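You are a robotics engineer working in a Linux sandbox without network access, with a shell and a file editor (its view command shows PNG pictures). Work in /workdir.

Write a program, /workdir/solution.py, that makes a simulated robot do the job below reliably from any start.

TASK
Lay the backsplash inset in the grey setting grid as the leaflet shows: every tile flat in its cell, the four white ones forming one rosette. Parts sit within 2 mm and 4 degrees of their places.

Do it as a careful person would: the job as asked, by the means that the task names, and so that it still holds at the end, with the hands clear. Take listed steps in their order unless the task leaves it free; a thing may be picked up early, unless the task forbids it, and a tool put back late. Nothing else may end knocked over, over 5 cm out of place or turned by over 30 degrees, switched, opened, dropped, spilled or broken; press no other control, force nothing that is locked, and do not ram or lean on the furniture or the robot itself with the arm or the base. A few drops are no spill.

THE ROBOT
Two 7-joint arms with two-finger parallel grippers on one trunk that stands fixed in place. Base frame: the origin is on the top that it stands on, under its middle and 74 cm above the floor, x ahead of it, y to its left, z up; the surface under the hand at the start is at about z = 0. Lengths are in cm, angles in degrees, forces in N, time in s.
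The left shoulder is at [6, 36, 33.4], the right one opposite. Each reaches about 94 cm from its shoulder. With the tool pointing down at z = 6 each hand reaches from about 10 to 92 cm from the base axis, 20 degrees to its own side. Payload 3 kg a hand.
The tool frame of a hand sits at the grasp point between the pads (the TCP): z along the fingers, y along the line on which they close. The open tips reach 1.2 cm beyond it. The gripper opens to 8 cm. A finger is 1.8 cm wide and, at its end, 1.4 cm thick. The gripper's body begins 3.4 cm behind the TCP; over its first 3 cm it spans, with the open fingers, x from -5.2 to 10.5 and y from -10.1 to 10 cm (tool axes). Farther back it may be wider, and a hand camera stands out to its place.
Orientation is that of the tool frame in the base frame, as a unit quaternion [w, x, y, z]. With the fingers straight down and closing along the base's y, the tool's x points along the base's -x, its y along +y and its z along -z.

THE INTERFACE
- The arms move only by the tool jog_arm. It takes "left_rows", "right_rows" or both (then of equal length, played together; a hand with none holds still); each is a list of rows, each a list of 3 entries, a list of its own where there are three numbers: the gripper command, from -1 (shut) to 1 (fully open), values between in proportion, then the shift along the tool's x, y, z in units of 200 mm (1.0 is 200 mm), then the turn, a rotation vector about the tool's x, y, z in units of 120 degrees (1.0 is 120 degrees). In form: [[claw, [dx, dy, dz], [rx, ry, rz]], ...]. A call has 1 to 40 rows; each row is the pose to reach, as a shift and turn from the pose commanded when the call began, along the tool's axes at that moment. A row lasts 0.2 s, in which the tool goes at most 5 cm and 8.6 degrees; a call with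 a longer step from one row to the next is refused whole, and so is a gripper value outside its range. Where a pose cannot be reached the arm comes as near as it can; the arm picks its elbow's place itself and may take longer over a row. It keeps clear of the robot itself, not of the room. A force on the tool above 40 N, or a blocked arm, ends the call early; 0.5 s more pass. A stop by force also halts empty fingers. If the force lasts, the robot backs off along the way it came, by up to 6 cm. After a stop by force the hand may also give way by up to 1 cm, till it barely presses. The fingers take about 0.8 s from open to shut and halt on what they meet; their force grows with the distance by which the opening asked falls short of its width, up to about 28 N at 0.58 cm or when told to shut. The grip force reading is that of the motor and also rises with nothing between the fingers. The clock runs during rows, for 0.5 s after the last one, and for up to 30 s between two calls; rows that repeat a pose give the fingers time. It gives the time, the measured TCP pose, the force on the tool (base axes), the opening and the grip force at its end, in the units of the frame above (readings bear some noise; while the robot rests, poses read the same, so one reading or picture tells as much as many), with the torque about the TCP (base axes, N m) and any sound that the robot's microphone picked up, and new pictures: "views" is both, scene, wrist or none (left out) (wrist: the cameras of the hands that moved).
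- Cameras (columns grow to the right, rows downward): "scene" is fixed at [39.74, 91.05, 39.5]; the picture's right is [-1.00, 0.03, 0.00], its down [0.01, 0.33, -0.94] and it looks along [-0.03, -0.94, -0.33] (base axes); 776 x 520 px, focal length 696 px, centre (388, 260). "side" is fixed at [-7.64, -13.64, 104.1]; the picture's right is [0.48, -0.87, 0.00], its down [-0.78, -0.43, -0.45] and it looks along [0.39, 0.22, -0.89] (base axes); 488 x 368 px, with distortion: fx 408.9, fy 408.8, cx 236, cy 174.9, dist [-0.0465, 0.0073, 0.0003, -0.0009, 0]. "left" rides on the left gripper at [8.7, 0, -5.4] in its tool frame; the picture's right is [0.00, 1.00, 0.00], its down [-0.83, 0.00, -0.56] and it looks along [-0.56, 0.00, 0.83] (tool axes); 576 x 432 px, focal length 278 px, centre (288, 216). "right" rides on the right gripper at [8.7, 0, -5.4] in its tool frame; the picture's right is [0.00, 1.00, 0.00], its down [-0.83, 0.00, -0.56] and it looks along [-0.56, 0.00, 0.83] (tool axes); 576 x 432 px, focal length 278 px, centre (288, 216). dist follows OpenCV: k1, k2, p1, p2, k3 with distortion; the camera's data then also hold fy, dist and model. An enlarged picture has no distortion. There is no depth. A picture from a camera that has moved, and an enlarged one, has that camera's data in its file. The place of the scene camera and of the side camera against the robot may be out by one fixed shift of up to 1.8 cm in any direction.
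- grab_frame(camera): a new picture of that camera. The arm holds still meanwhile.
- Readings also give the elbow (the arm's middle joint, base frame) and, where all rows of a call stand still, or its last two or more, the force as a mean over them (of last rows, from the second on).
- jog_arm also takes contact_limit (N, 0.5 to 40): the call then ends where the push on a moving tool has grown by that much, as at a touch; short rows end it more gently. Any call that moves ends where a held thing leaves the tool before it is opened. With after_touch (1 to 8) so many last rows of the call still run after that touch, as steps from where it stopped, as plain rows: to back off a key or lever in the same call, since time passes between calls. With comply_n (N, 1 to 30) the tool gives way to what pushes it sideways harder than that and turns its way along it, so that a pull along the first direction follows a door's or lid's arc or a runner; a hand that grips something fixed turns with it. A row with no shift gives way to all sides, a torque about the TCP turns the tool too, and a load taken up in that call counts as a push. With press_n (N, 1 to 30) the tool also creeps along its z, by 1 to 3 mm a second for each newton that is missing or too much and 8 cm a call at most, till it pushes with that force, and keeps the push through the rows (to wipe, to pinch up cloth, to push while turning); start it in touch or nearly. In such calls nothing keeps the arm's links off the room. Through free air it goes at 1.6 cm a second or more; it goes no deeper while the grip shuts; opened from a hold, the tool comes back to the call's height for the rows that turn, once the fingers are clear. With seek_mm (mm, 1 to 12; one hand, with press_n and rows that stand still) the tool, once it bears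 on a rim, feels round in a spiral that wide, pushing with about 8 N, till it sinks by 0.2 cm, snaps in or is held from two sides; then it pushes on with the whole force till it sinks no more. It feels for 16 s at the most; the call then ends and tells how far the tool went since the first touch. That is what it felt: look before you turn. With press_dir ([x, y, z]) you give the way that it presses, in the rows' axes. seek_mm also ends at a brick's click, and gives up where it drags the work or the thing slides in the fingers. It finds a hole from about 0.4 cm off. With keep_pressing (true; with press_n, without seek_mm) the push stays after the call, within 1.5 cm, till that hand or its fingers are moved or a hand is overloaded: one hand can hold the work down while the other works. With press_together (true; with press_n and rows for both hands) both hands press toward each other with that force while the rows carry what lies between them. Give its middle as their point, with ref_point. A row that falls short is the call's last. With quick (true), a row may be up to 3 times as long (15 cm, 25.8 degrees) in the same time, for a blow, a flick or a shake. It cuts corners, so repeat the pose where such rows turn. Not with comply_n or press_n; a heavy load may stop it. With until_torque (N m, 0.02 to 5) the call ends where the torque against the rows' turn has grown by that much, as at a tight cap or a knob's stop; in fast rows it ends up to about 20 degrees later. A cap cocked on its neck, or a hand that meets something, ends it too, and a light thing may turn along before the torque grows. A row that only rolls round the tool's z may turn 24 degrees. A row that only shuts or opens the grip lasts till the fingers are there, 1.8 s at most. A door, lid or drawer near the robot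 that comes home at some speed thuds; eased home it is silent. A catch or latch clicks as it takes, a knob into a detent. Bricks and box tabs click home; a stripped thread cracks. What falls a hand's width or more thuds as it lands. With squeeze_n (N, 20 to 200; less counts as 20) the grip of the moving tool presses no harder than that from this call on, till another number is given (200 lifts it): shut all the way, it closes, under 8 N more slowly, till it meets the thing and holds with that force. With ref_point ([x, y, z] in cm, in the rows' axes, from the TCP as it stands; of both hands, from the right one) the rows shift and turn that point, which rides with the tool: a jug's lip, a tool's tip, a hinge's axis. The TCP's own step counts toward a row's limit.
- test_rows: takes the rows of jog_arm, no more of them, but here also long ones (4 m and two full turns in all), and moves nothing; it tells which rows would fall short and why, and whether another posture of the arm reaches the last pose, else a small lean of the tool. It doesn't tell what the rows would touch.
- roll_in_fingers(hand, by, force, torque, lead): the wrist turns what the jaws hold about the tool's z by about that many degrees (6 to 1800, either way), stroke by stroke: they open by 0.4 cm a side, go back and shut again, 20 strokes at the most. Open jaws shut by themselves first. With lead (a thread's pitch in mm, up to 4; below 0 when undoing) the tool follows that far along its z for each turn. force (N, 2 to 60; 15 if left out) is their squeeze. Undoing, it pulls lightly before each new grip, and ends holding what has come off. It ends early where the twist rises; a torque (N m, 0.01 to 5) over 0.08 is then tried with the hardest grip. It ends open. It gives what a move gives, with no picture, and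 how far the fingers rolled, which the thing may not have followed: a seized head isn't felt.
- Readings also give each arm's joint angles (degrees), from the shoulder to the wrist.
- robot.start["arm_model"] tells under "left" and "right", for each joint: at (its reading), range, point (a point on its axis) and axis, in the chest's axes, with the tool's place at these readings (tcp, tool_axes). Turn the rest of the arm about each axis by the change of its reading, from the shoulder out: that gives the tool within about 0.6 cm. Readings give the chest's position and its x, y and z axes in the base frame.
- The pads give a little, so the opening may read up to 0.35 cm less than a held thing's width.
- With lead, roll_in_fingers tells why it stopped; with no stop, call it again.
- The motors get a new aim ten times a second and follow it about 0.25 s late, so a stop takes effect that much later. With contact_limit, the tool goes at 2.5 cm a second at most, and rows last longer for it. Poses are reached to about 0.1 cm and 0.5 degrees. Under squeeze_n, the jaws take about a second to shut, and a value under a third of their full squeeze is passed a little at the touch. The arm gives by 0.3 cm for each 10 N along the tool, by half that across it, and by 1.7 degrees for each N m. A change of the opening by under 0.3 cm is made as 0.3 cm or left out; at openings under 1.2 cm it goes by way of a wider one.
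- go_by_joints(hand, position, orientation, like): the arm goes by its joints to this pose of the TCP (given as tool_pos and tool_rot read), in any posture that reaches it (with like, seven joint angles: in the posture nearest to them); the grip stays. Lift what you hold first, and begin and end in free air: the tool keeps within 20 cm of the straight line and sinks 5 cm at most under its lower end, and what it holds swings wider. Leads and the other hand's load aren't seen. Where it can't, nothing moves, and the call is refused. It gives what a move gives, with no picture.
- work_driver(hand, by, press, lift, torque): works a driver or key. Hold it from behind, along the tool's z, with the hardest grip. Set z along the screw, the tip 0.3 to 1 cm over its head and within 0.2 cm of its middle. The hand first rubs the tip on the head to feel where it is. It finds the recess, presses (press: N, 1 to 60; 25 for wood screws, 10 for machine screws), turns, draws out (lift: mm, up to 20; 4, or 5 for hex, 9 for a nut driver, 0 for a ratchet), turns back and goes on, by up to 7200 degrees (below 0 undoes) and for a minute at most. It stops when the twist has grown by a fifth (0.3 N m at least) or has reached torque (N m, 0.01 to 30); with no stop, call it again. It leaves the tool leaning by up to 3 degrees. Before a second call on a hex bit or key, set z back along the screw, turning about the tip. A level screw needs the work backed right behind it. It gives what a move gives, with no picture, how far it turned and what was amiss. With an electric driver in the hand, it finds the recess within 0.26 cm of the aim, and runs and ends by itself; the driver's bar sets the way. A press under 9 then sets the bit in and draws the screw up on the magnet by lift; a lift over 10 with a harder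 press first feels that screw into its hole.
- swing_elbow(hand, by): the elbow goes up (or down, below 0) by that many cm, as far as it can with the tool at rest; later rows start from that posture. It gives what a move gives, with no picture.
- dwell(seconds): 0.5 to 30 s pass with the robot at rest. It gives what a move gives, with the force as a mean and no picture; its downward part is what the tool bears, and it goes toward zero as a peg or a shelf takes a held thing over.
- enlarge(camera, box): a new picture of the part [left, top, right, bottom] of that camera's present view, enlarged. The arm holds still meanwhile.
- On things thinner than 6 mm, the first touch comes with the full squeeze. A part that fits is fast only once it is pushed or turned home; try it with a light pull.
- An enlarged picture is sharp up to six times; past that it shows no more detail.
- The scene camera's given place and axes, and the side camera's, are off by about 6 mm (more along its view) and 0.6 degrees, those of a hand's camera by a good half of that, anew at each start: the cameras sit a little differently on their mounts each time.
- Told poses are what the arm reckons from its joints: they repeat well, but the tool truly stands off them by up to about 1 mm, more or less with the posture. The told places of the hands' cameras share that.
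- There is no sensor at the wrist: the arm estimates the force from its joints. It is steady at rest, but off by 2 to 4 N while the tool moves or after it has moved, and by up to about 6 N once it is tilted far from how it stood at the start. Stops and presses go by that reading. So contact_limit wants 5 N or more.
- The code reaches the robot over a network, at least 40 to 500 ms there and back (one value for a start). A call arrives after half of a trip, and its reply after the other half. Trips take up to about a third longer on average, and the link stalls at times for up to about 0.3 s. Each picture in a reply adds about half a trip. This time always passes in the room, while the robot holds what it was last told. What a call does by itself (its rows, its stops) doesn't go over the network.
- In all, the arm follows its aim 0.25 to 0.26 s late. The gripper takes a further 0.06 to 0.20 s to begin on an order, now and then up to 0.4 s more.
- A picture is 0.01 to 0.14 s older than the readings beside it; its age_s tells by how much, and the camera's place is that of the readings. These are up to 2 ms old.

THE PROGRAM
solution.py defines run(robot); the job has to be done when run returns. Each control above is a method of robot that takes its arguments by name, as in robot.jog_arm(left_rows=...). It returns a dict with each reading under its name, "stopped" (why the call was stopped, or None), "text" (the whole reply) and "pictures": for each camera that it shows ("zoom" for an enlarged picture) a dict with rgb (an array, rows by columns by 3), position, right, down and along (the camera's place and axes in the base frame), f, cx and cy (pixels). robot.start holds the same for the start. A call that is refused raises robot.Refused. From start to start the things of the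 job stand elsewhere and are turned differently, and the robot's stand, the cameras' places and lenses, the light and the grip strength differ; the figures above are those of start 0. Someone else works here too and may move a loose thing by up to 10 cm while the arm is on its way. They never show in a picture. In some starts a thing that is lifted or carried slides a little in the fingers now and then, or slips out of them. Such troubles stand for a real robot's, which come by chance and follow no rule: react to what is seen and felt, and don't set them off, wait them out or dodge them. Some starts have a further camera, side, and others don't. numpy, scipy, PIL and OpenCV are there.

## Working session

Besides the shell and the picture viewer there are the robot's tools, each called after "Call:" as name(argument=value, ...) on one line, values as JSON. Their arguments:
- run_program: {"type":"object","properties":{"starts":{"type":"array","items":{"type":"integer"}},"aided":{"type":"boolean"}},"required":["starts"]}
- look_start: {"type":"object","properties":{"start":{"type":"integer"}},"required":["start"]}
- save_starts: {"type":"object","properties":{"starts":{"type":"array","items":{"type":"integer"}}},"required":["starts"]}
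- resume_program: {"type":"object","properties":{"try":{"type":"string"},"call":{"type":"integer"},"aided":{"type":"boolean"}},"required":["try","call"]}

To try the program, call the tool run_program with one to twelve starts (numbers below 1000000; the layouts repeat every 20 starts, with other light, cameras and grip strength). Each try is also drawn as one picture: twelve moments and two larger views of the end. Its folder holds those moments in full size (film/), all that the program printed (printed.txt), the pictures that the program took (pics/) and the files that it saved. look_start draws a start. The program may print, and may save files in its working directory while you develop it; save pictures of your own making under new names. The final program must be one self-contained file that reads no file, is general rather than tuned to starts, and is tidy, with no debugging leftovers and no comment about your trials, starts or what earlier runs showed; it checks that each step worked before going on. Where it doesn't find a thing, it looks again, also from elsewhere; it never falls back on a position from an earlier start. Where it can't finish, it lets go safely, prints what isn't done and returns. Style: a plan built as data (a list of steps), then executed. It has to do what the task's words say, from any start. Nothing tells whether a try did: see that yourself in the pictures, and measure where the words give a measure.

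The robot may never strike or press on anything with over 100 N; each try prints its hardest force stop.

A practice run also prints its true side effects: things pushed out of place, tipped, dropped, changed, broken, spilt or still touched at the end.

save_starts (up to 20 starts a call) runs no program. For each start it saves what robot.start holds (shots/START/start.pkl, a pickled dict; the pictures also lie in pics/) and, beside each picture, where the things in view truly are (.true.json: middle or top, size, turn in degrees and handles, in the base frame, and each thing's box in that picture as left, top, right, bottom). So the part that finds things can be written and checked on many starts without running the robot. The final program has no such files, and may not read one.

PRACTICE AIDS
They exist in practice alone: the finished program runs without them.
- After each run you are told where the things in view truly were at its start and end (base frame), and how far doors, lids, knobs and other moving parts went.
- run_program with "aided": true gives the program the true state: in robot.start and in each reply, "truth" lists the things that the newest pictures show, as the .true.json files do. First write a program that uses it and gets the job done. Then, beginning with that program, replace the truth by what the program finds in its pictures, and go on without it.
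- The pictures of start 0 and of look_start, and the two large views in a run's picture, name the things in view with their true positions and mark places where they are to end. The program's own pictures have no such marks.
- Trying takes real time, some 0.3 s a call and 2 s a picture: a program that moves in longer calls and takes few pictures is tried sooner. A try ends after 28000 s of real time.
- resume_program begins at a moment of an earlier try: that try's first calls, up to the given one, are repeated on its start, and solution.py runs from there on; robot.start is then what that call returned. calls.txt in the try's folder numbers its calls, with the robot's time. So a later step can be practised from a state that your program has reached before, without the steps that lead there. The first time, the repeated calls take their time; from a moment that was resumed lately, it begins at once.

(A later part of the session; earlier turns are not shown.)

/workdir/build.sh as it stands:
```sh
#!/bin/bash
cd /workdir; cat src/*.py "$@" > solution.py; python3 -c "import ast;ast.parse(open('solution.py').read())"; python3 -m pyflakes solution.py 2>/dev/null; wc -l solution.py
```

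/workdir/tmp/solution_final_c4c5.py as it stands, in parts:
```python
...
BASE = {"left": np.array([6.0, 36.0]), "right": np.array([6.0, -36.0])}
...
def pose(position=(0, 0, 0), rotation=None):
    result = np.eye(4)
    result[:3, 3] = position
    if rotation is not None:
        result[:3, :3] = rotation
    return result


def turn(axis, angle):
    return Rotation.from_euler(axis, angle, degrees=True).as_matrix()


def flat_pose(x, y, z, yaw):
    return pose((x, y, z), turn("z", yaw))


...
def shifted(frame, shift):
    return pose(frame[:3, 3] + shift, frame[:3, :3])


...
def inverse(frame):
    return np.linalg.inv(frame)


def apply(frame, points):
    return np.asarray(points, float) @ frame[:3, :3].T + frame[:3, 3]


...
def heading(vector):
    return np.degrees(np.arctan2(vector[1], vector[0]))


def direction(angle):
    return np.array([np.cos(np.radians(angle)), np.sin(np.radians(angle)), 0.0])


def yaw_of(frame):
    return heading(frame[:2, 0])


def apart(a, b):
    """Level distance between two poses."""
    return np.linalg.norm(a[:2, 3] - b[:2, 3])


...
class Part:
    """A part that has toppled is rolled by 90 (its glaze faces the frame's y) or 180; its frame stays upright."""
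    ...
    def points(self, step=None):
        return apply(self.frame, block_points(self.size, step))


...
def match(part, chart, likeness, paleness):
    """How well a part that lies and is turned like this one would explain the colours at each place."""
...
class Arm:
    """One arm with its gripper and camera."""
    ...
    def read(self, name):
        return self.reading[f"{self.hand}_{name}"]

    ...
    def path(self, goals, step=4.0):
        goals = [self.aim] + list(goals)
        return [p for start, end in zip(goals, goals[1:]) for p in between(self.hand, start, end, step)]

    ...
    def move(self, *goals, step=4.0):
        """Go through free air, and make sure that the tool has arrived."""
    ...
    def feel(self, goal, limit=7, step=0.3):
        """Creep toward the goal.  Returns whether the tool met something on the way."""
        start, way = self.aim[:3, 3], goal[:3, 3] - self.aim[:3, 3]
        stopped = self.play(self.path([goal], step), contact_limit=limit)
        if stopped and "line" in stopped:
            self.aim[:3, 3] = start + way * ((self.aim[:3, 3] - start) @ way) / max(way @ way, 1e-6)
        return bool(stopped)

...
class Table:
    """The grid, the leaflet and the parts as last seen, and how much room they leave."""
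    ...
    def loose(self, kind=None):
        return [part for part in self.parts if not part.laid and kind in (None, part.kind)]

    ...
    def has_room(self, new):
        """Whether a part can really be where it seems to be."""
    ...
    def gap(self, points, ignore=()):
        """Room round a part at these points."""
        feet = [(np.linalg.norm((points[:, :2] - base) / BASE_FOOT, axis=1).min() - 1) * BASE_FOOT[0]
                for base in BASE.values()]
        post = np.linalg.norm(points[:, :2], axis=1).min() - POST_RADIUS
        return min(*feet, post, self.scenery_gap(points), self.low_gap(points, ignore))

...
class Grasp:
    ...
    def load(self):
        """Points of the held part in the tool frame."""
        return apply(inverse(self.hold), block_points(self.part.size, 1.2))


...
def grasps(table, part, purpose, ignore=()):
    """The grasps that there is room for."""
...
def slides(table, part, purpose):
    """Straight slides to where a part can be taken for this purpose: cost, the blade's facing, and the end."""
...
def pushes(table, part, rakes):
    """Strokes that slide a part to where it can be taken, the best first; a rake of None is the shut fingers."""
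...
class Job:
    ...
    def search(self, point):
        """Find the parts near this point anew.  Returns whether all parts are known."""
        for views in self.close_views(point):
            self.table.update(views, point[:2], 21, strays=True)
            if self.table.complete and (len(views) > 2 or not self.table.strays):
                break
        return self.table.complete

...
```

View /workdir/tmp/m.png

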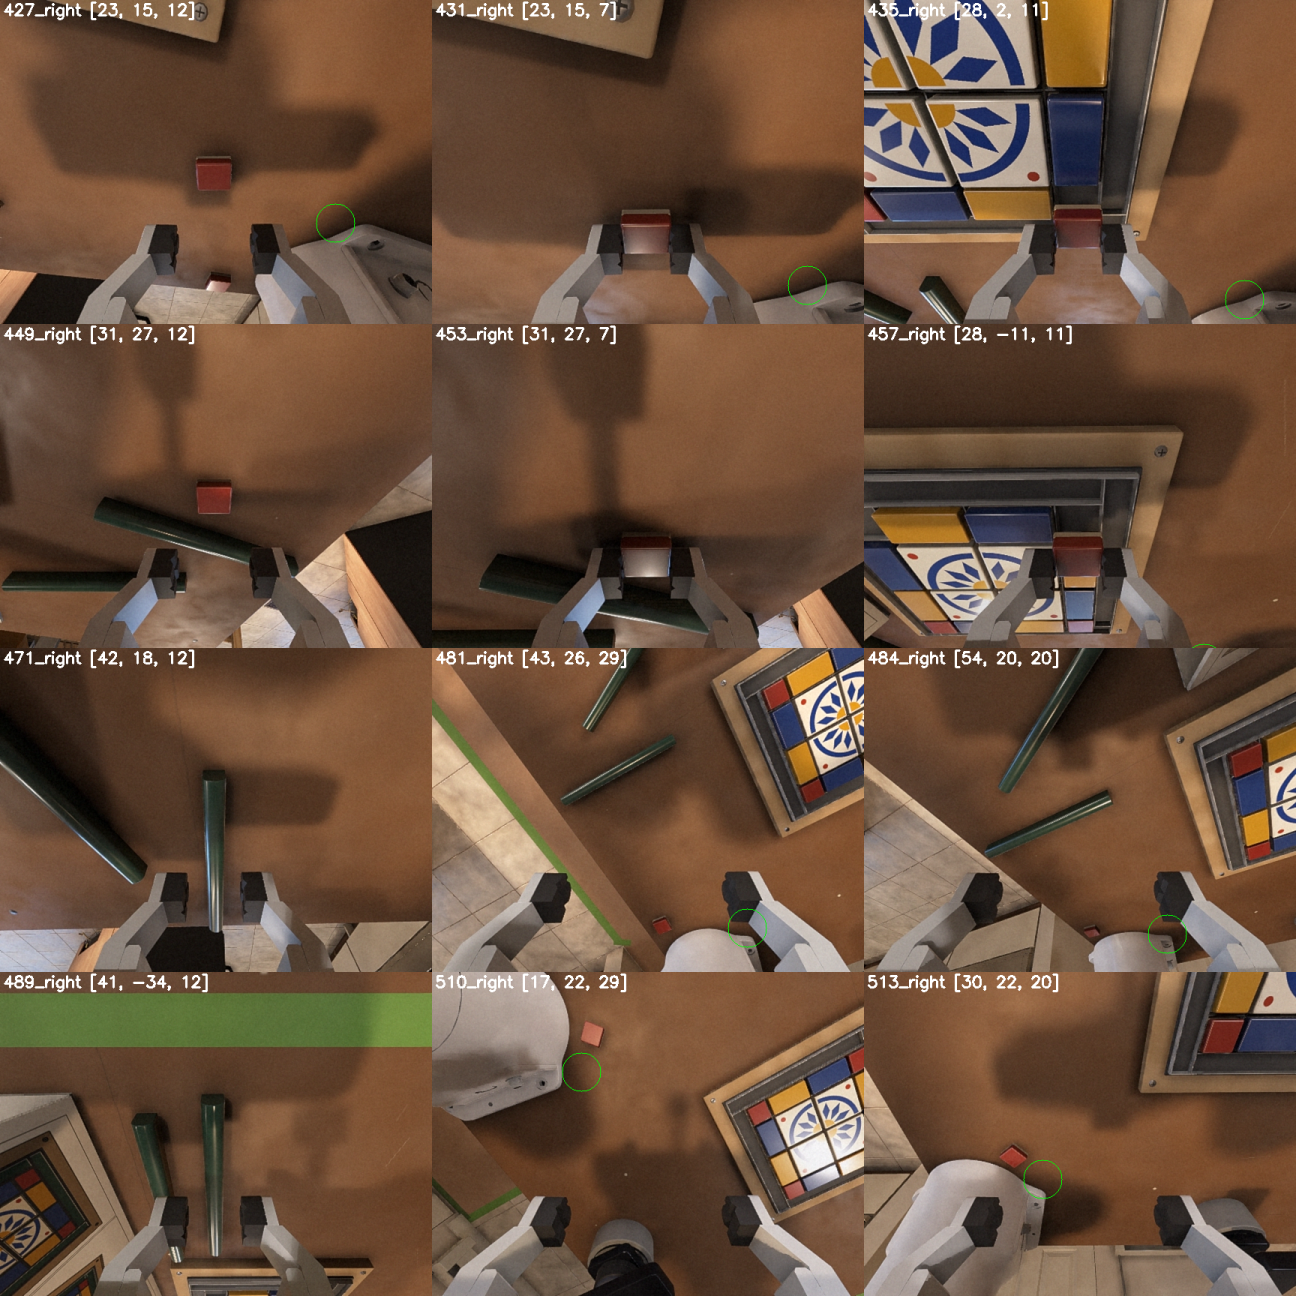

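```bash
cd /workdir && cat > tmp/track.py <<'EOF'
import cv2,json,numpy as np,glob,os,sys
d='runs/048_start220/pics/'
fs=sorted(glob.glob(d+'*.png'),key=lambda f:int(os.path.basename(f).split('_')[0]))
fs=[f for f in fs if int(os.path.basename(f).split('_')[0])>=481][:int(sys.argv[1])]
L=[]
for f in fs:
    im=cv2.imread(f); j=json.load(open(f[:-3]+'json'))
    n=160; s=np.linspace(12,-12,n); X,Y=np.meshgrid(14+s,30+s,indexing='ij')
    P=np.dstack([X,Y,np.full_like(X,1.0)])-j['position']; a=np.maximum(P@j['along'],0.01)
    u=(j['cx']+j['f']*(P@j['right'])/a-0.5).astype(np.float32); v=(j['cy']+j['f']*(P@j['down'])/a-0.5).astype(np.float32)
    o=cv2.remap(im,u,v,cv2.INTER_LINEAR)
    if (o.sum(2)>0).mean()<0.4: continue
    cv2.putText(o,os.path.basename(f)[:-4],(2,12),0,0.45,(0,255,255),1); L.append(o)
L=L[:48]
while len(L)%8: L.append(L[0]*0)
cv2.imwrite('tmp/m.png',np.vstack([np.hstack(L[i:i+8]) for i in range(0,len(L),8)]))
EOF
python3 tmp/track.py 110
```

```text
(no output)
```

View /workdir/tmp/m.png

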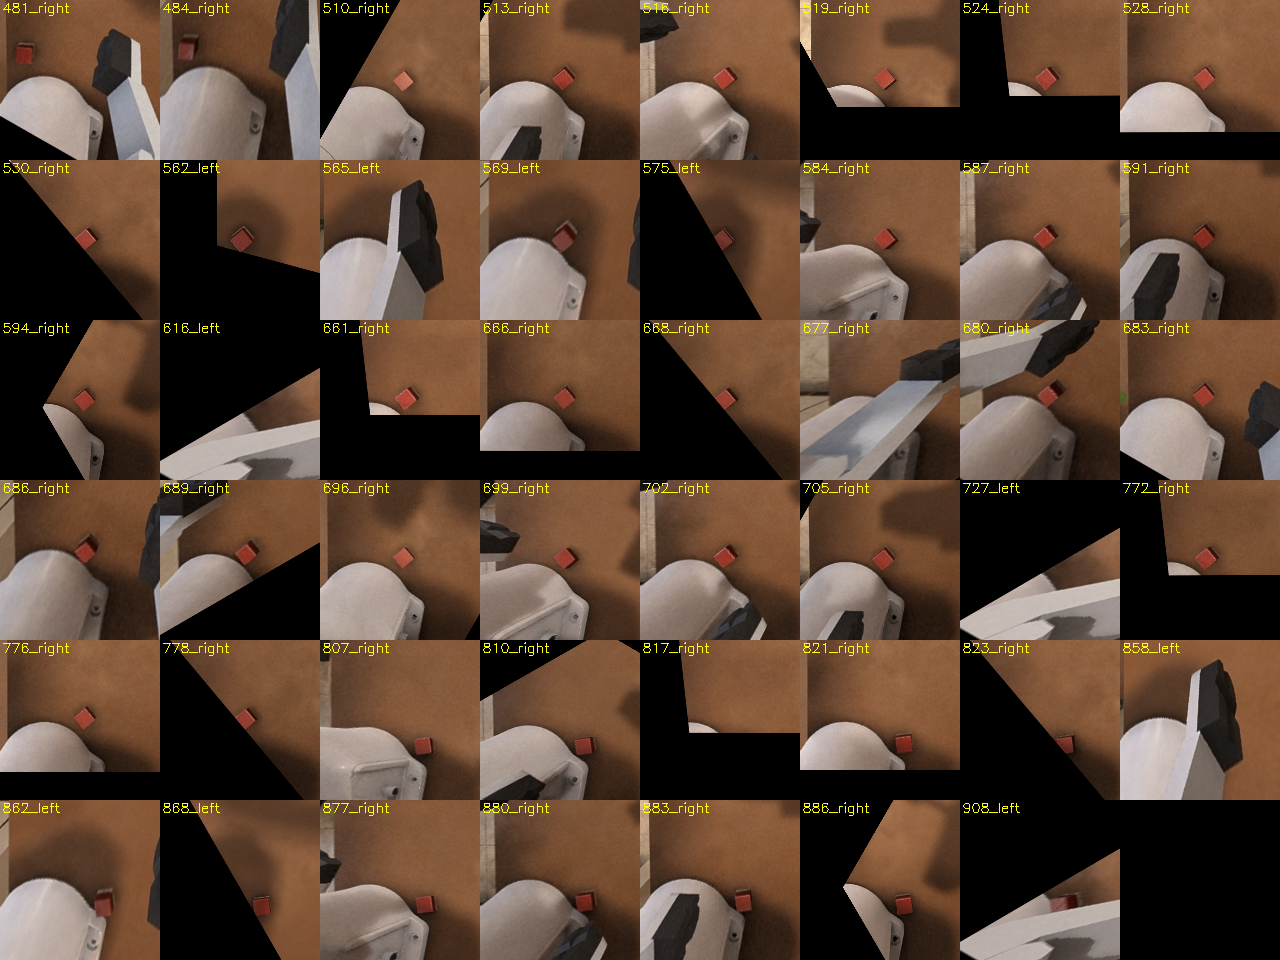

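```bash
cd /workdir && cat > t_220.py <<'EOF'
import pickle,glob,sys,numpy as np,importlib.util,time
src=''.join(open(f).read() for f in sorted(glob.glob('src/*.py')))
exec(src)
np.set_printoptions(precision=2,suppress=True,linewidth=200)
p=pickle.load(open(sorted(glob.glob('runs/040_start117/v*.pkl'))[-1],'rb'))
def table_with(red):
    t=Table(); t.grid=p['grid']; t.leaflet=p['leaflet']
    t.parts=[Part(k,f,True) for k,f,l,r in p['parts'] if k!='trim']
    t.parts.remove([q for q in t.parts if q.kind=='red'][-1])
    t.parts+=[Part('trim',flat_pose(*a)) for a in ((42.8,31.3,0,-91),(52.5,23.7,0,-67),(40.8,-20.5,0,-89),(45,-22,0,-90))]
    part=Part('red',flat_pose(red[0],red[1],0,red[2]))
    return t,part
def plan(t,part,only=None):
    rakes={}
    for trim in t.loose('trim'):
        if only and apart(trim.frame,flat_pose(*only,0,0))>1: continue
        for rake in grasps(t,trim,'rake'):
            key=(rake.hand,round(rake.hold[2,0],2),rake.hold[0,3]*rake.hold[1,1]>0)
            rakes[key]=min(rake,rakes.get(key,rake),key=lambda g:g.cost)
    return pushes(t,part,[None,*rakes.values()])
def show(push,part):
    if push.rake:
        a,b=(x@inverse(push.rake.hold) for x in (push.start,push.finish))
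        s=np.sign(-push.rake.hold[0,3]); tips=[apply(x,(s*8.6,0,0)) for x in (a,b)]
        along=a[:3,0]*s; ov=(tips[0]-part.frame[:3,3])@along
        print(push.hand,'rake tip',tips[0],'->',tips[1],'points',round(heading(along)),'move',round(heading(tips[1]-tips[0])),'overlap',round(ov,1),'end',push.result[:2,3],round(yaw_of(push.result)),'tool',push.start[:3,3],push.finish[:3,3])
    else: print(push.hand,'fingers',push.start[:3,3],push.finish[:3,3],'end',push.result[:2,3])
if __name__=='__main__':
    for red in ((17.1,38.7,-94),(14.2,29.3,45),(10,26.5,-172)):
        t,part=table_with(red); print(red,'has_room',t.has_room(part),'gap',t.gap(part.points(1.2)))
        t.parts.append(part); t0=time.time()
        print(' slides',[(round(c,1),f,e[:2,3].round(1).tolist()) for c,f,e in sorted(slides(t,part,'lay'),key=lambda x:x[0])][:12])
        for q in itertools.islice(plan(t,part),5): show(q,part)
        print(time.time()-t0)
EOF
python3 t_220.py
```

```text
(17.1, 38.7, -94) has_room True gap 1.0265437404466127
 slides [(np.float64(2.3), 0, [24.1, 38.7]), (np.float64(2.6), 350, [25.0, 37.3]), (np.float64(3.0), 340, [24.6, 36.0]), (np.float64(3.7), 330, [24.9, 34.2]), (np.float64(4.4), 320, [24.8, 32.3]), (np.float64(5.1), 310, [24.2, 30.3]), (np.float64(5.1), 360, [24.6, 36.0]), (np.float64(5.1), 350, [24.0, 34.7]), (np.float64(5.2), 370, [24.0, 37.5]), (np.float64(5.3), 300, [23.6, 27.4]), (np.float64(5.5), 290, [22.2, 24.6]), (np.float64(5.5), -20, [25.1, 38.7])]
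right rake tip [14.9  41.28  0.4 ] -> [19.35 28.38  0.4 ] points 180 move -71 overlap 2.2 end [21.55 26.48] -90 tool [28.16 40.96  2.81] [32.61 28.07  2.81]
right rake tip [15.98 42.07  0.25] -> [15.68 23.24  0.25] points 160 move -91 overlap 2.2 end [17.1 20.7] -110 tool [28.45 37.53  2.7 ] [28.14 18.7   2.7 ]
right rake tip [14.9  41.28  0.4 ] -> [19.35 28.38  0.4 ] points 180 move -71 overlap 2.1 end [21.55 26.48] -90 tool [27.96 40.96  3.73] [32.41 28.07  3.73]
right rake tip [15.7  41.28  0.4 ] -> [15.7 21.6  0.4] points 180 move -90 overlap 1.4 end [17.1 19.7] -90 tool [28.96 40.96  2.81] [28.96 21.28  2.81]
right rake tip [14.9  41.28  0.4 ] -> [19.35 28.38  0.4 ] points -180 move -71 overlap 2.2 end [21.55 26.48] -90 tool [28.16 40.96  2.81] [32.61 28.07  2.81]
3.5756657123565674
(14.2, 29.3, 45) has_room True gap 0.04869167555491962
 slides [(np.float64(2.6), 310, [19.3, 23.2]), (np.float64(2.6), 320, [20.3, 24.2]), (np.float64(3.0), 300, [18.2, 22.4]), (np.float64(3.0), 330, [21.1, 25.3]), (np.float64(3.4), 340, [21.7, 26.6]), (np.float64(3.7), 290, [17.3, 20.8]), (np.float64(4.1), 280, [15.8, 20.4]), (np.float64(4.1), 350, [23.1, 27.7]), (np.float64(4.3), 20, [24.5, 33.1]), (np.float64(4.4), 10, [24.0, 31.0]), (np.float64(4.4), 40, [24.9, 38.3]), (np.float64(4.5), 0, [23.2, 29.3])]
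right rake tip [12.04 27.35  0.25] -> [23.2  37.1   0.25] points 150 move 41 overlap 0.9 end [24.92 38.3 ] 60 tool [23.52 20.72  2.7 ] [34.68 30.47  2.7 ]
right rake tip [15.61 31.66  0.25] -> [ 8.08 19.09  0.25] points 130 move -121 overlap 0.9 end [ 7.2  17.18] 40 tool [24.01 21.66  3.62] [16.47  9.08  3.62]
right rake tip [12.04 27.35  0.25] -> [23.2  37.1   0.25] points 150 move 41 overlap 0.9 end [24.92 38.3 ] 60 tool [23.34 20.82  3.62] [34.5  30.57  3.62]
right rake tip [12.04 27.35  0.25] -> [23.2  37.1   0.25] points 150 move 41 overlap 0.9 end [24.92 38.3 ] 60 tool [23.52 20.72  2.7 ] [34.68 30.47  2.7 ]
right rake tip [12.04 27.35  0.25] -> [23.2  37.1   0.25] points 150 move 41 overlap 0.9 end [24.92 38.3 ] 60 tool [23.34 20.82  3.62] [34.5  30.57  3.62]
9.033199787139893
(10, 26.5, -172) has_room False gap -0.6833371362252648
 slides [(np.float64(2.5), 280, [11.4, 18.6]), (np.float64(2.9), 290, [12.7, 19.0]), (np.float64(3.0), 270, [10.0, 17.5]), (np.float64(3.3), 300, [14.0, 19.6]), (np.float64(3.4), 260, [8.4, 17.6]), (np.float64(3.9), 0, [22.0, 26.5]), (np.float64(4.0), 310, [15.8, 19.6]), (np.float64(4.0), 350, [20.8, 24.6]), (np.float64(4.1), 340, [19.4, 23.1]), (np.float64(4.2), 330, [17.8, 22.0]), (np.float64(4.3), 10, [23.8, 28.9]), (np.float64(4.4), 320, [16.9, 20.7])]
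right rake tip [ 7.16 25.29  0.25] -> [22.06 31.1   0.25] points 130 move 21 overlap 0.9 end [24.1  31.63] -140 tool [15.68 15.13  2.7 ] [30.59 20.94  2.7 ]
right rake tip [ 7.16 25.29  0.25] -> [22.06 31.1   0.25] points 130 move 21 overlap 0.9 end [24.1  31.63] -140 tool [15.55 15.29  3.62] [30.45 21.1   3.62]
right rake tip [ 7.39 24.78  0.25] -> [22.81 34.12  0.25] points 140 move 31 overlap 0.9 end [24.72 35.  ] -130 tool [17.54 16.26  2.7 ] [32.97 25.6   2.7 ]
right rake tip [ 7.39 24.78  0.25] -> [22.81 34.12  0.25] points 140 move 31 overlap 0.9 end [24.72 35.  ] -130 tool [17.39 16.39  3.62] [32.81 25.73  3.62]
right rake tip [ 7.16 25.29  0.25] -> [22.06 31.1   0.25] points 130 move 21 overlap 0.9 end [24.1  31.63] -140 tool [15.88 14.9   2.82] [30.78 20.7   2.82]
19.160412311553955
```

```bash
cd /workdir && cat > solution.py <<'EOF'
def run(robot):
    s = robot.start
    print(s.get("stopped"), s["right_tool_pos"], s["right_tool_rot"], s["right_opening"], s["right_ft_force"])
    robot.grab_frame(camera="right"); robot.grab_frame(camera="scene")
EOF
grep -h "stroke\|slide " runs/*/log.txt | sed -E 's/ +/ /g' | cut -c1-200 | tail -40
```

```text
 TROUBLE in stroke: the right arm stopped: stopped in row 6 (right hand): the held thing left the tool; the commanded pose is now the measured one
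592s slide red [ 9.407 24.815 0. ]
610s stroke right rake True [14.883 14.192 3.62 ] -> [29.54 19.793 3.62 ] result [23.502 29.945]
 play t=618.5 stroke goal [14.883 14.192 3.62 ] at [14.91 14.18 3.62] F [-1.0, -0.4, 0.1] op 1.33 q [14, 64, 68, 124, -79, 66, -1] stop: None
 play t=625.5 stroke goal [29.54 19.793 3.62 ] at [29.57 19.74 3.6 ] F [-0.4, -0.3, -1.0] op 1.33 q [13, 69, 65, 105, -77, 69, -20] stop: None
650s slide red [15.133 29.652 -0.001]
667s stroke right rake True [24.042 21.361 2.7 ] -> [33.647 29.79 2.7 ] result [24.325 37.366]
 play t=674.5 stroke goal [24.042 21.361 2.7 ] at [24.09 21.37 2.79] F [0.6, -1.4, 2.3] op 1.33 q [75, 38, -2, 113, -5, 30, 107] stop: None
 play t=680.2 stroke goal [33.647 29.79 2.7 ] at [33.67 29.74 2.63] F [-0.3, 0.2, -0.4] op 1.33 q [69, 54, -2, 83, -4, 44, 101] stop: None
731s stroke [ 41.238 -21.163 2.32 ] yaw -91.6 tilt 179.8 [ 39.839 -21.123 2.32 ] yaw -91.6 tilt 179.8
 play t=734.8 stroke goal [ 41.238 -21.163 2.32 ] at [ 41.3 -21.18 2.28] F [-0.3, 0.4, 1.4] op 0.0 q [-52, 44, 59, 148, -83, 37, -10] stop: None
 play t=736.0 stroke goal [ 39.839 -21.123 2.32 ] at [ 39.9 -21.15 2.34] F [0.3, 1.4, 2.2] op 0.0 q [-53, 43, 59, 150, -85, 36, -8] stop: None
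2373s slide trim [48.017 1.532 -0. ]
2422s slide trim [47.965 1.529 -0.002]
2470s slide trim [47.979 1.525 -0.001]
2519s slide trim [47.972 1.519 -0.002]
2567s slide trim [47.981 1.508 -0.001]
2618s slide trim [47.979 1.505 -0.002]
2665s slide trim [47.965 1.532 -0.001]
2715s slide trim [47.971 1.517 -0.002]
2764s slide trim [47.978 1.534 -0.001]
2814s slide trim [47.985 1.529 -0.001]
2862s slide trim [47.969 1.545 0. ]
2910s slide trim [47.972 1.517 -0. ]
2958s slide trim [47.998 1.519 -0.001]
3007s slide trim [47.972 1.522 -0.003]
3057s slide trim [47.975 1.537 -0.002]
3106s slide trim [47.96 1.538 -0. ]
3154s slide trim [47.985 1.518 -0.002]
3202s slide trim [47.966 1.526 -0.001]
3251s slide trim [47.978 1.526 -0.002]
3300s slide trim [47.965 1.529 -0.001]
2373s slide trim [48.017 1.532 -0. ]
2373s stroke [48.017 12.189 1.52 ] yaw 180.0 tilt 180.0 [48.017 -0.418 1.52 ] yaw 180.0 tilt 180.0
 play t=2382.2 stroke goal [48.017 12.189 1.52 ] at [47.99 12.22 1.53] F [0.6, -0.3, -0.6] op 0.0 q [-48, 75, 70, 131, -92, 65, 81] stop: None
 play t=2388.2 stroke goal [48.017 -0.418 1.52 ] at [47.99 -0.44 1.6 ] F [0.2, 1.8, -0.6] op 0.0 q [-28, 80, 71, 117, -90, 68, 87] stop: None
724s slide red [17.6 37.598 -0. ]
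739s stroke [28.991 38.5 2.701] yaw -10.0 tilt 176.0 [31.254 23.761 2.701] yaw -10.0 tilt 176.0
 play t=745.7 stroke goal [28.991 38.5 2.701] at [28.98 38.44 2.74] F [-0.2, -0.6, -1.3] op 1.34 q [46, 84, 61, 52, -71, 72, -75] stop: None
 play t=752.7 stroke goal [31.254 23.761 2.701] at [31.34 23.79 2.73] F [-0.8, 0.1, 0.0] op 1.34 q [16, 73, 64, 97, -78, 64, -63] stop: None
```

Call:
resume_program(try="048_start220", call=443)

```text
start 220: the program ran to its end; ended at 801 s after 2 calls; force stops 0; side effects: ti trim2 is still touched; picture: runs/049_start220/film.png
truly, at the start (base frame, cm): rosette tile middle [13.4, 12.2, 0.5], turned 34.0 degrees; blue border tile middle [21.7, -12.2, 0.5], turned -1.0 degrees; yellow border tile middle [12.0, -11.2, 0.5], turned 27.0 degrees; red corner tile middle [17.1, 38.7, 0.5], turned -94.0 degrees; green pencil trim middle [42.8, 31.3, 0.8], turned -91.0 degrees; rosette tile middle [10.8, 23.6, 0.5], turned -86.0 degrees; blue border tile middle [24.4, -23.9, 0.5], turned -23.0 degrees; yellow border tile middle [14.8, -26.0, 0.5], turned 19.0 degrees; red corner tile middle [20.8, 23.6, 0.5], turned -77.0 degrees; green pencil trim middle [52.5, 23.7, 0.8], turned -67.0 degrees; rosette tile middle [29.6, 22.3, 0.5], turned 157.0 degrees; blue border tile middle [33.3, -18.1, 0.5], turned -1.0 degrees; yellow border tile middle [29.0, -12.0, 0.5], turned 13.0 degrees; red corner tile middle [38.4, 30.1, 0.5], turned -67.0 degrees; green pencil trim middle [40.8, -20.5, 0.8], turned -89.0 degrees; rosette tile middle [22.7, 30.6, 0.5], turned -106.0 degrees
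truly, at the end (base frame, cm): rosette tile middle [31.6, 6.4, 2.0], turned -180.0 degrees; blue border tile middle [27.7, 6.4, 2.0], turned -90.0 degrees; yellow border tile middle [27.6, 1.2, 2.0], turned 90.0 degrees; red corner tile middle [17.1, 38.7, 0.5], turned -94.0 degrees; green pencil trim middle [42.7, 31.3, 0.8], turned -92.0 degrees; rosette tile middle [36.8, 1.2, 2.0], turned -1.0 degrees; blue border tile middle [31.6, -2.7, 2.0], turned 0.0 degrees; yellow border tile middle [36.8, -2.8, 2.0], turned 0.0 degrees; red corner tile middle [27.6, 10.4, 2.0], turned -90.0 degrees; green pencil trim middle [52.5, 23.7, 0.8], turned -67.0 degrees; rosette tile middle [36.8, 6.4, 2.0], turned 90.0 degrees; blue border tile middle [40.7, 1.3, 2.0], turned 90.0 degrees; yellow border tile middle [40.7, 6.3, 2.0], turned 90.0 degrees; red corner tile middle [27.7, -2.7, 2.0], turned 0.0 degrees; green pencil trim middle [24.1, 39.1, 1.6], turned -20.0 degrees; rosette tile middle [31.6, 1.2, 2.0], turned -90.0 degrees
None [28.57, 37.61, 2.82] [0.005, 0.984, -0.174, 0.031] 1.36 [0.0, 0.7, 3.3]
```

Call:
resume_program(try="048_start220", call=444)

```text
start 220: the program ran to its end; ended at 809 s after 2 calls; force stops 0; side effects: ti trim2 is still touched; picture: runs/050_start220/film.png
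truly, at the start (base frame, cm): rosette tile middle [13.4, 12.2, 0.5], turned 34.0 degrees; blue border tile middle [21.7, -12.2, 0.5], turned -1.0 degrees; yellow border tile middle [12.0, -11.2, 0.5], turned 27.0 degrees; red corner tile middle [17.1, 38.7, 0.5], turned -94.0 degrees; green pencil trim middle [42.8, 31.3, 0.8], turned -91.0 degrees; rosette tile middle [10.8, 23.6, 0.5], turned -86.0 degrees; blue border tile middle [24.4, -23.9, 0.5], turned -23.0 degrees; yellow border tile middle [14.8, -26.0, 0.5], turned 19.0 degrees; red corner tile middle [20.8, 23.6, 0.5], turned -77.0 degrees; green pencil trim middle [52.5, 23.7, 0.8], turned -67.0 degrees; rosette tile middle [29.6, 22.3, 0.5], turned 157.0 degrees; blue border tile middle [33.3, -18.1, 0.5], turned -1.0 degrees; yellow border tile middle [29.0, -12.0, 0.5], turned 13.0 degrees; red corner tile middle [38.4, 30.1, 0.5], turned -67.0 degrees; green pencil trim middle [40.8, -20.5, 0.8], turned -89.0 degrees; rosette tile middle [22.7, 30.6, 0.5], turned -106.0 degrees
truly, at the end (base frame, cm): rosette tile middle [31.6, 6.4, 2.0], turned -180.0 degrees; blue border tile middle [27.7, 6.4, 2.0], turned -90.0 degrees; yellow border tile middle [27.6, 1.2, 2.0], turned 90.0 degrees; red corner tile middle [14.0, 29.6, 0.5], turned -140.0 degrees; green pencil trim middle [42.7, 31.3, 0.8], turned -92.0 degrees; rosette tile middle [36.8, 1.2, 2.0], turned -1.0 degrees; blue border tile middle [31.6, -2.7, 2.0], turned 0.0 degrees; yellow border tile middle [36.8, -2.8, 2.0], turned 0.0 degrees; red corner tile middle [27.6, 10.4, 2.0], turned -90.0 degrees; green pencil trim middle [52.5, 23.7, 0.8], turned -67.0 degrees; rosette tile middle [36.8, 6.4, 2.0], turned 90.0 degrees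; blue border tile middle [40.7, 1.3, 2.0], turned 90.0 degrees; yellow border tile middle [40.7, 6.3, 2.0], turned 90.0 degrees; red corner tile middle [27.7, -2.7, 2.0], turned 0.0 degrees; green pencil trim middle [23.8, 21.3, 1.5], turned -20.0 degrees; rosette tile middle [31.6, 1.2, 2.0], turned -90.0 degrees
None [28.32, 19.77, 2.68] [0.005, 0.984, -0.174, 0.035] 1.36 [-0.5, 2.1, 1.2]
```

```bash
cd /workdir && cat > t_rakes.py <<'EOF'
import glob,re,numpy as np,ast
num=r'-?\d+\.?\d*'
vec=lambda s:np.array([float(x) for x in re.findall(num,s)])
for f in sorted(glob.glob('runs/*/log.txt')):
    L=open(f).read().split('\n')
    for i,l in enumerate(L):
        m=re.match(r'\d+s slide (\w+) \[(.*?)\]',l)
        if not m or m[1]=='trim': continue
        kind,p0=m[1],vec(m[2])[:2]
        st=None
        for k in range(i+1,min(i+120,len(L))):
            if re.match(r'\d+s slide',L[k]): break
            if st is None and re.match(r'\d+s stroke',L[k]): st=L[k]; continue
            if st and L[k].startswith('  parts'):
                parts=[np.array(p[:2]) for kk,p in ast.literal_eval(L[k][8:]) if kk==kind[:3]]
                vs=[vec(v)[:2] for v in re.findall(r'\[(.*?)\]',st)]
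                mv=vs[1]-vs[0]; res=vs[2] if len(vs)>2 else p0+mv*(1-0.6/np.linalg.norm(mv))
                if parts:
                    q=min(parts,key=lambda q:np.linalg.norm(q-res)); d=q-p0
                    h=lambda v:round(np.degrees(np.arctan2(v[1],v[0])))
                    yaw=re.search(r'yaw (\S+)',st)
                    print(f.split('/')[1],kind,p0.round(1),'plan',res.round(1),'got',q,'move',h(mv),'went',h(d),'miss',round(np.linalg.norm(q-res),1),'rake' if 'True' in st else '', yaw[1] if yaw else '')
                else: print(f.split('/')[1],kind,p0,'plan',res,'not found')
                break
EOF
python3 t_rakes.py
```

```text
022_start20 red [17.1 38.7] plan [21.6 26.5] got [18.2 26.2] move -71 went -85 miss 3.4 rake 
022_start21 yellow [ 22.3 -27.2] plan [ 22.9 -24.3] got [ 22.9 -24.2] move 80 went 80 miss 0.1 rake 
022_start22 red [16.7 35.8] plan [16.7 19.8] got [16.7 35.8] move -90 went -28 miss 16.0 rake 
022_start22 red [16.7 35.8] plan [16.7 19.8] got [16.7 35.8] move -90 went 16 miss 16.0 rake 
022_start22 red [16.7 35.8] plan [19.1 22. ] got [16.7 35.8] move -81 went -150 miss 14.0 rake 
022_start22 red [16.6 35.8] plan [16.6 20.8] got [16.6 35.8] move -91 went -158 miss 15.0 rake 
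022_start22 red [16.6 35.8] plan [16.6 20.8] got [16.6 35.8] move -91 went 90 miss 15.0 rake 
022_start22 red [16.7 35.8] plan [16.7 20.8] got [16.7 35.8] move -91 went -58 miss 15.0 rake 
022_start22 red [16.7 35.8] plan [16.7 19.8] got [16.9 19.7] move -90 went -89 miss 0.3 rake 
022_start23 blue [ 25.3 -23.6] plan [ 27.2 -25.9] got [ 27.4 -25.8] move -50 went -47 miss 0.2 rake 
022_start23 blue [ 27. -30.] plan [ 27. -33.] got [ 27.  -32.9] move -90 went -90 miss 0.1 rake 
022_start23 red [21.3 36.9] plan [25.1 38.3] got [25.1 38.3] move 20 went 21 miss 0.0 rake 
022_start24 blue [ 22.  -29.1] plan [ 25.  -29.6] got [ 25.  -29.6] move -10 went -9 miss 0.0 rake 
022_start24 yellow [ 10.7 -23.8] plan [  8.3 -17.2] got [ 10.8 -23.8] move 110 went 17 miss 7.0 rake 
022_start25 blue [ 15.6 -24.1] plan [ 18.1 -21. ] got [ 18.7 -21.6] move 47 went 38 miss 0.8 rake 
022_start25 blue [ 18.7 -21.6] plan [ 19.2 -24.5] got [ 19.  -24.6] move -80 went -84 miss 0.2  
022_start25 blue [ 19.  -24.6] plan [ 15.9 -16.1] got [ 19.  -19.5] move 108 went 90 miss 4.6 rake 
022_start25 yellow [ 20.3 -31.7] plan [ 24.3 -31.7] got [ 24.7 -31.6] move 0 went 1 miss 0.4 rake 
022_start25 red [18.5 35.5] plan [24.5 36.5] got [18.5 35.5] move 10 went 161 miss 6.0 rake 
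022_start25 red [18.5 35.5] plan [20.8 22.7] got [18.6 35.4] move -80 went -59 miss 12.9 rake 
022_start25 red [18.6 35.4] plan [18.6 19.4] got [18.6 35.5] move -90 went 67 miss 16.1 rake 
022_start25 red [18.6 35.5] plan [18.6 19.5] got [18.5 19.4] move -90 went -90 miss 0.1 rake 
022_start26 rosette [17.6 30.5] plan [15.3 17.7] got [17.6 30.5] move -100 went -17 miss 13.0 rake 
022_start26 rosette [17.6 30.5] plan [15.3 17.7] got [15.3 17.7] move -100 went -100 miss 0.0 rake 
022_start26 rosette [17.6 30.5] plan [15.3 17.7] got [17.6 30.5] move -100 went -66 miss 13.0 rake 
022_start27 red [17.5 36.6] plan [20.1 21.8] got [17.6 36.6] move -80 went -3 miss 15.0 rake 
022_start27 red [17.6 36.6] plan [20.2 21.8] got [17.6 36.6] move -80 went 21 miss 15.0 rake 
022_start27 red [17.6 36.6] plan [20.2 21.8] got [17.5 36.5] move -80 went -140 miss 14.9 rake 
022_start27 red [17.5 36.5] plan [20.1 21.8] got [17.5 36.3] move -80 went -91 miss 14.8 rake 
022_start27 red [17.5 36.3] plan [19.8 23.5] got [17.5 36.3] move -81 went 79 miss 13.0 rake 
022_start28 rosette [17.1 30.5] plan [14.8 17.7] got [17.1 30.5] move -100 went 95 miss 13.0 rake 
022_start28 rosette [17.1 30.5] plan [14.8 17.7] got [17.2 30.5] move -100 went 19 miss 13.1 rake 
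022_start28 rosette [17.2 30.5] plan [14.9 17.7] got [17.1 30.5] move -100 went 152 miss 13.0 rake 
022_start28 rosette [17.1 30.5] plan [14.8 17.7] got [17.1 30.5] move -100 went -32 miss 13.0 rake 
022_start28 rosette [17.1 30.5] plan [14.9 17.7] got [17.1 30.5] move -100 went 151 miss 13.0 rake 
022_start28 rosette [17.1 30.5] plan [14.8 17.7] got [17.1 30.5] move -100 went -36 miss 13.0 rake 
022_start28 rosette [17.1 30.5] plan [14.9 17.7] got [17.1 30.5] move -100 went -151 miss 13.0 rake 
022_start28 rosette [17.1 30.5] plan [14.9 17.7] got [17.1 30.5] move -100 went 137 miss 13.0 rake 
022_start28 rosette [17.1 30.5] plan [14.8 17.7] got [17.1 30.5] move -100 went 100 miss 13.0 rake 
022_start28 rosette [17.1 30.5] plan [17.1 19.5] got [17.1 30.5] move -90 went 159 miss 11.0 rake 
022_start28 rosette [17.1 30.5] plan [17.1 19.5] got [17.1 30.5] move -90 went 139 miss 11.0 rake 
022_start28 rosette [17.1 30.5] plan [17.1 21.5] got [17.1 30.5] move -92 went 135 miss 9.0 rake 
022_start30 red [17.2 37.9] plan [19.8 23.1] got [15.3 24.5] move -81 went -98 miss 4.7 rake 
022_start36 rosette [17.4 30.7] plan [17.4 19.7] got [17.4 30.7] move -90 went 90 miss 11.0 rake 
022_start36 rosette [17.4 30.7] plan [17.4 19.7] got [17.4 30.7] move -90 went 85 miss 11.0 rake 
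022_start36 rosette [17.4 30.7] plan [19.  21.8] got [17.4 30.7] move -80 went 79 miss 9.0 rake 
022_start36 rosette [17.4 30.7] plan [17.4 19.7] got [17.4 30.7] move -90 went 73 miss 11.0 rake 
022_start36 rosette [17.4 30.7] plan [15.1 17.9] got [14.9 18. ] move -100 went -101 miss 0.3 rake 
022_start36 red [ 9.4 24.7] plan [23.5 29.9] got [14.7 29.3] move 21 went 41 miss 8.8 rake 
022_start36 red [14.7 29.3] plan [12.8 18.5] got [14.7 29.3] move -100 went -47 miss 11.0 rake 
032_start11 red [10.5 24.6] plan [22.5 24.6] got [22.5 24.5] move 0 went -1 miss 0.1 rake 
032_start13 red [13. 26.] plan [25.3 30.5] got [25.3 30.5] move 20 went 20 miss 0.1 rake 
032_start14 rosette [17.2 31.4] plan [15.3 20.6] got [12.1 22.3] move -102 went -119 miss 3.6 rake 
032_start17 red [17.5 37.5] plan [19.9 23.7] got [16.1 26.1] move -81 went -97 miss 4.5 rake 
032_start20 red [17.1 38.7] plan [21.6 26.5] got [17.4 27.7] move -71 went -89 miss 4.4 rake 
032_start22 red [16.7 35.8] plan [16.7 19.8] got [16.8 19.8] move -90 went -89 miss 0.1 rake 
032_start24 red [17.9 35.7] plan [17.9 19.7] got [17.8 19.6] move -90 went -90 miss 0.1 rake 
032_start26 rosette [17.6 30.5] plan [27.9 34.3] got [23.7 36.6] move 22 went 45 miss 4.8 rake 
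032_start27 red [17.5 36.6] plan [22.  24.4] got [17.5 36.6] move -70 went 165 miss 13.0 rake 
032_start27 red [17.5 36.6] plan [22.  24.4] got [22.2 24.3] move -70 went -69 miss 0.2 rake 
032_start29 red [16.8 37. ] plan [19.4 22.3] got [19.6 22.1] move -80 went -79 miss 0.3 rake 
032_start36 red [ 9.4 24.8] plan [23.5 29.9] got [ 9.4 24.8] move 21 went -115 miss 15.0 rake 
032_start36 red [ 9.4 24.8] plan [23.5 29.9] got [15.1 29.7] move 21 went 41 miss 8.4 rake 
032_start36 red [15.1 29.7] plan [24.3 37.4] got [19.  36.1] move 41 went 59 miss 5.5 rake 
040_start117 red [17.6 37.6] plan [19.8 23.5] got [15.9 27.3] move -81 went -99 miss 5.5  -10.0
```

```bash
cd /workdir && ./build.sh >/dev/null
cat > tmp/foot.py <<'EOF'
import cv2,json,numpy as np
d='runs/048_start220/pics/'
L=[]
for n in ('807_right','699_right','877_right','510_right','513_right','883_right'):
    im=cv2.imread(d+n+'.png'); j=json.load(open(d+n+'.json'))
    N=440; H=11; s=np.linspace(H,-H,N); cx,cy=9,31; X,Y=np.meshgrid(cx+s,cy+s,indexing='ij')
    P=np.dstack([X,Y,np.full_like(X,0.0)])-j['position']; a=np.maximum(P@j['along'],0.01)
    u=(j['cx']+j['f']*(P@j['right'])/a-0.5).astype(np.float32); v=(j['cy']+j['f']*(P@j['down'])/a-0.5).astype(np.float32)
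    o=cv2.remap(im,u,v,cv2.INTER_CUBIC); o=np.clip(o*1.3,0,255).astype(np.uint8)
    px=lambda x,y:(int(round((cy+H-y)*20)),int(round((cx+H-x)*20)))
    for t in range(0,360,3): cv2.circle(o,px(6+8.9*np.cos(np.radians(t)),36+9.7*np.sin(np.radians(t))),1,(0,255,0),-1)
    for x in range(0,21,2):
        for y in range(22,43,2): cv2.circle(o,px(x,y),1,(255,255,0),-1)
    for x in range(0,21,4): cv2.putText(o,str(x),(420,px(x,0)[1]),0,0.4,(255,255,255),1)
    for y in range(22,43,4): cv2.putText(o,str(y),(px(0,y)[0],435),0,0.4,(255,255,255),1)
    cv2.putText(o,n+str(np.round(j['position']).astype(int).tolist()),(2,14),0,0.5,(0,255,255),1); L.append(o)
cv2.imwrite('tmp/m.png',np.vstack([np.hstack(L[i:i+3]) for i in range(0,6,3)]))
EOF
python3 tmp/foot.py
```

```text
(no output)
```

View /workdir/tmp/m.png

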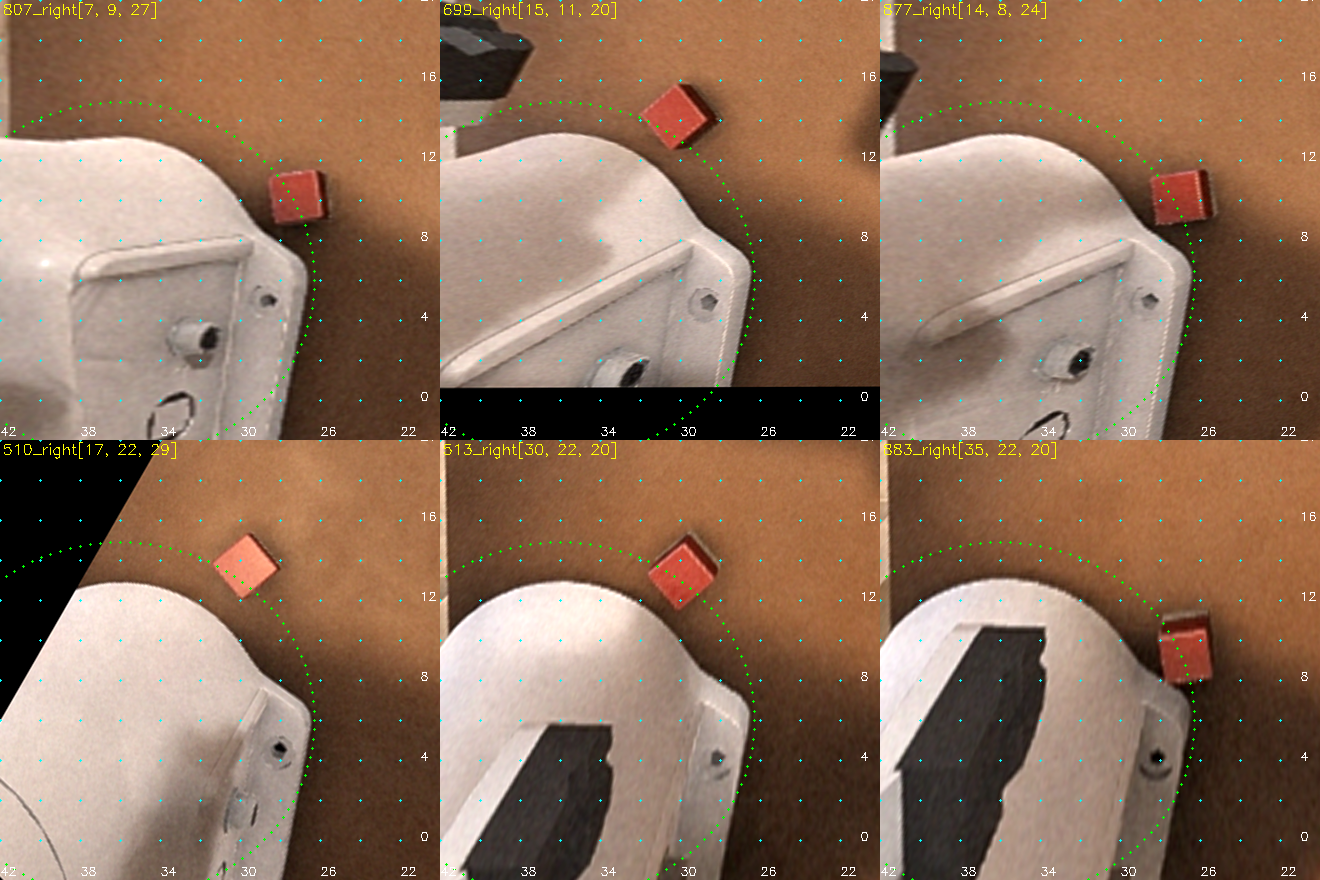

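```bash
cd /workdir && cat > exp9.py <<'EOF'

def run(robot):
    arm = Arm(robot, "right"); arm.grip = 0
    t0 = arm.tool
    trim = pose((24.1, 39.1, 1.6), turn("z", 160) @ turn("y", 4))
    tip = inverse(t0) @ np.r_[apply(trim, (8.6, 0, -0.3)), 1]
    arm.move(shifted(arm.aim, (3, 0, 3)), step=1)
    for a in (175, 155, 135, 120):
        R = turn("z", a - 160) @ t0[:3, :3]
        def at(r, dz=0):
            p = np.r_[BASE["left"] - r * direction(a)[:2], 0]; q = p - R @ tip[:3]; q[2] = t0[2, 3] + dz
            return pose(q, R)
        arm.move(at(12.5, 3), step=2); arm.move(at(11), step=1)
        hit = arm.feel(at(6), limit=5, step=0.15)
        p = (arm.tool @ tip)[:2] - BASE["left"]
        print(a, hit, p.round(2), round(np.linalg.norm(p), 2), arm.read("ft_force"), arm.read("opening"))
        arm.move(at(12.5), at(12.5, 3), step=1)
EOF
./build.sh exp9.py
```

```text
1770 solution.py
```

Call:
resume_program(try="048_start220", call=443)

```text
start 220: the program ran to its end; ended at 853 s after 17 calls; force stops 0; side effects: ti trim2 is still touched; picture: runs/051_start220/film.png
truly, at the start (base frame, cm): rosette tile middle [13.4, 12.2, 0.5], turned 34.0 degrees; blue border tile middle [21.7, -12.2, 0.5], turned -1.0 degrees; yellow border tile middle [12.0, -11.2, 0.5], turned 27.0 degrees; red corner tile middle [17.1, 38.7, 0.5], turned -94.0 degrees; green pencil trim middle [42.8, 31.3, 0.8], turned -91.0 degrees; rosette tile middle [10.8, 23.6, 0.5], turned -86.0 degrees; blue border tile middle [24.4, -23.9, 0.5], turned -23.0 degrees; yellow border tile middle [14.8, -26.0, 0.5], turned 19.0 degrees; red corner tile middle [20.8, 23.6, 0.5], turned -77.0 degrees; green pencil trim middle [52.5, 23.7, 0.8], turned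 -67.0 degrees; rosette tile middle [29.6, 22.3, 0.5], turned 157.0 degrees; blue border tile middle [33.3, -18.1, 0.5], turned -1.0 degrees; yellow border tile middle [29.0, -12.0, 0.5], turned 13.0 degrees; red corner tile middle [38.4, 30.1, 0.5], turned -67.0 degrees; green pencil trim middle [40.8, -20.5, 0.8], turned -89.0 degrees; rosette tile middle [22.7, 30.6, 0.5], turned -106.0 degrees
truly, at the end (base frame, cm): rosette tile middle [31.6, 6.4, 2.0], turned -180.0 degrees; blue border tile middle [27.7, 6.4, 2.0], turned -90.0 degrees; yellow border tile middle [27.6, 1.2, 2.0], turned 90.0 degrees; red corner tile middle [17.1, 38.7, 0.5], turned -94.0 degrees; green pencil trim middle [42.7, 31.3, 0.8], turned -92.0 degrees; rosette tile middle [36.8, 1.2, 2.0], turned -1.0 degrees; blue border tile middle [31.6, -2.7, 2.0], turned 0.0 degrees; yellow border tile middle [36.8, -2.8, 2.0], turned 0.0 degrees; red corner tile middle [27.6, 10.4, 2.0], turned -90.0 degrees; green pencil trim middle [52.5, 23.7, 0.8], turned -67.0 degrees; rosette tile middle [36.8, 6.4, 2.0], turned 90.0 degrees; blue border tile middle [40.7, 1.3, 2.0], turned 90.0 degrees; yellow border tile middle [40.7, 6.3, 2.0], turned 90.0 degrees; red corner tile middle [27.7, -2.7, 2.0], turned 0.0 degrees; green pencil trim middle [16.6, 17.8, 4.6], turned -60.0 degrees; rosette tile middle [31.6, 1.2, 2.0], turned -90.0 degrees
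175 True [ 7.2  -0.67] 7.23 [1.2, 0.5, 0.5] 1.36
155 True [ 6.5  -3.09] 7.2 [0.7, -0.1, 0.3] 1.36
135 True [ 5.08 -5.06] 7.17 [0.7, -0.6, 0.4] 1.36
120 True [ 3.71 -6.55] 7.53 [0.6, -0.9, -0.3] 1.36
```

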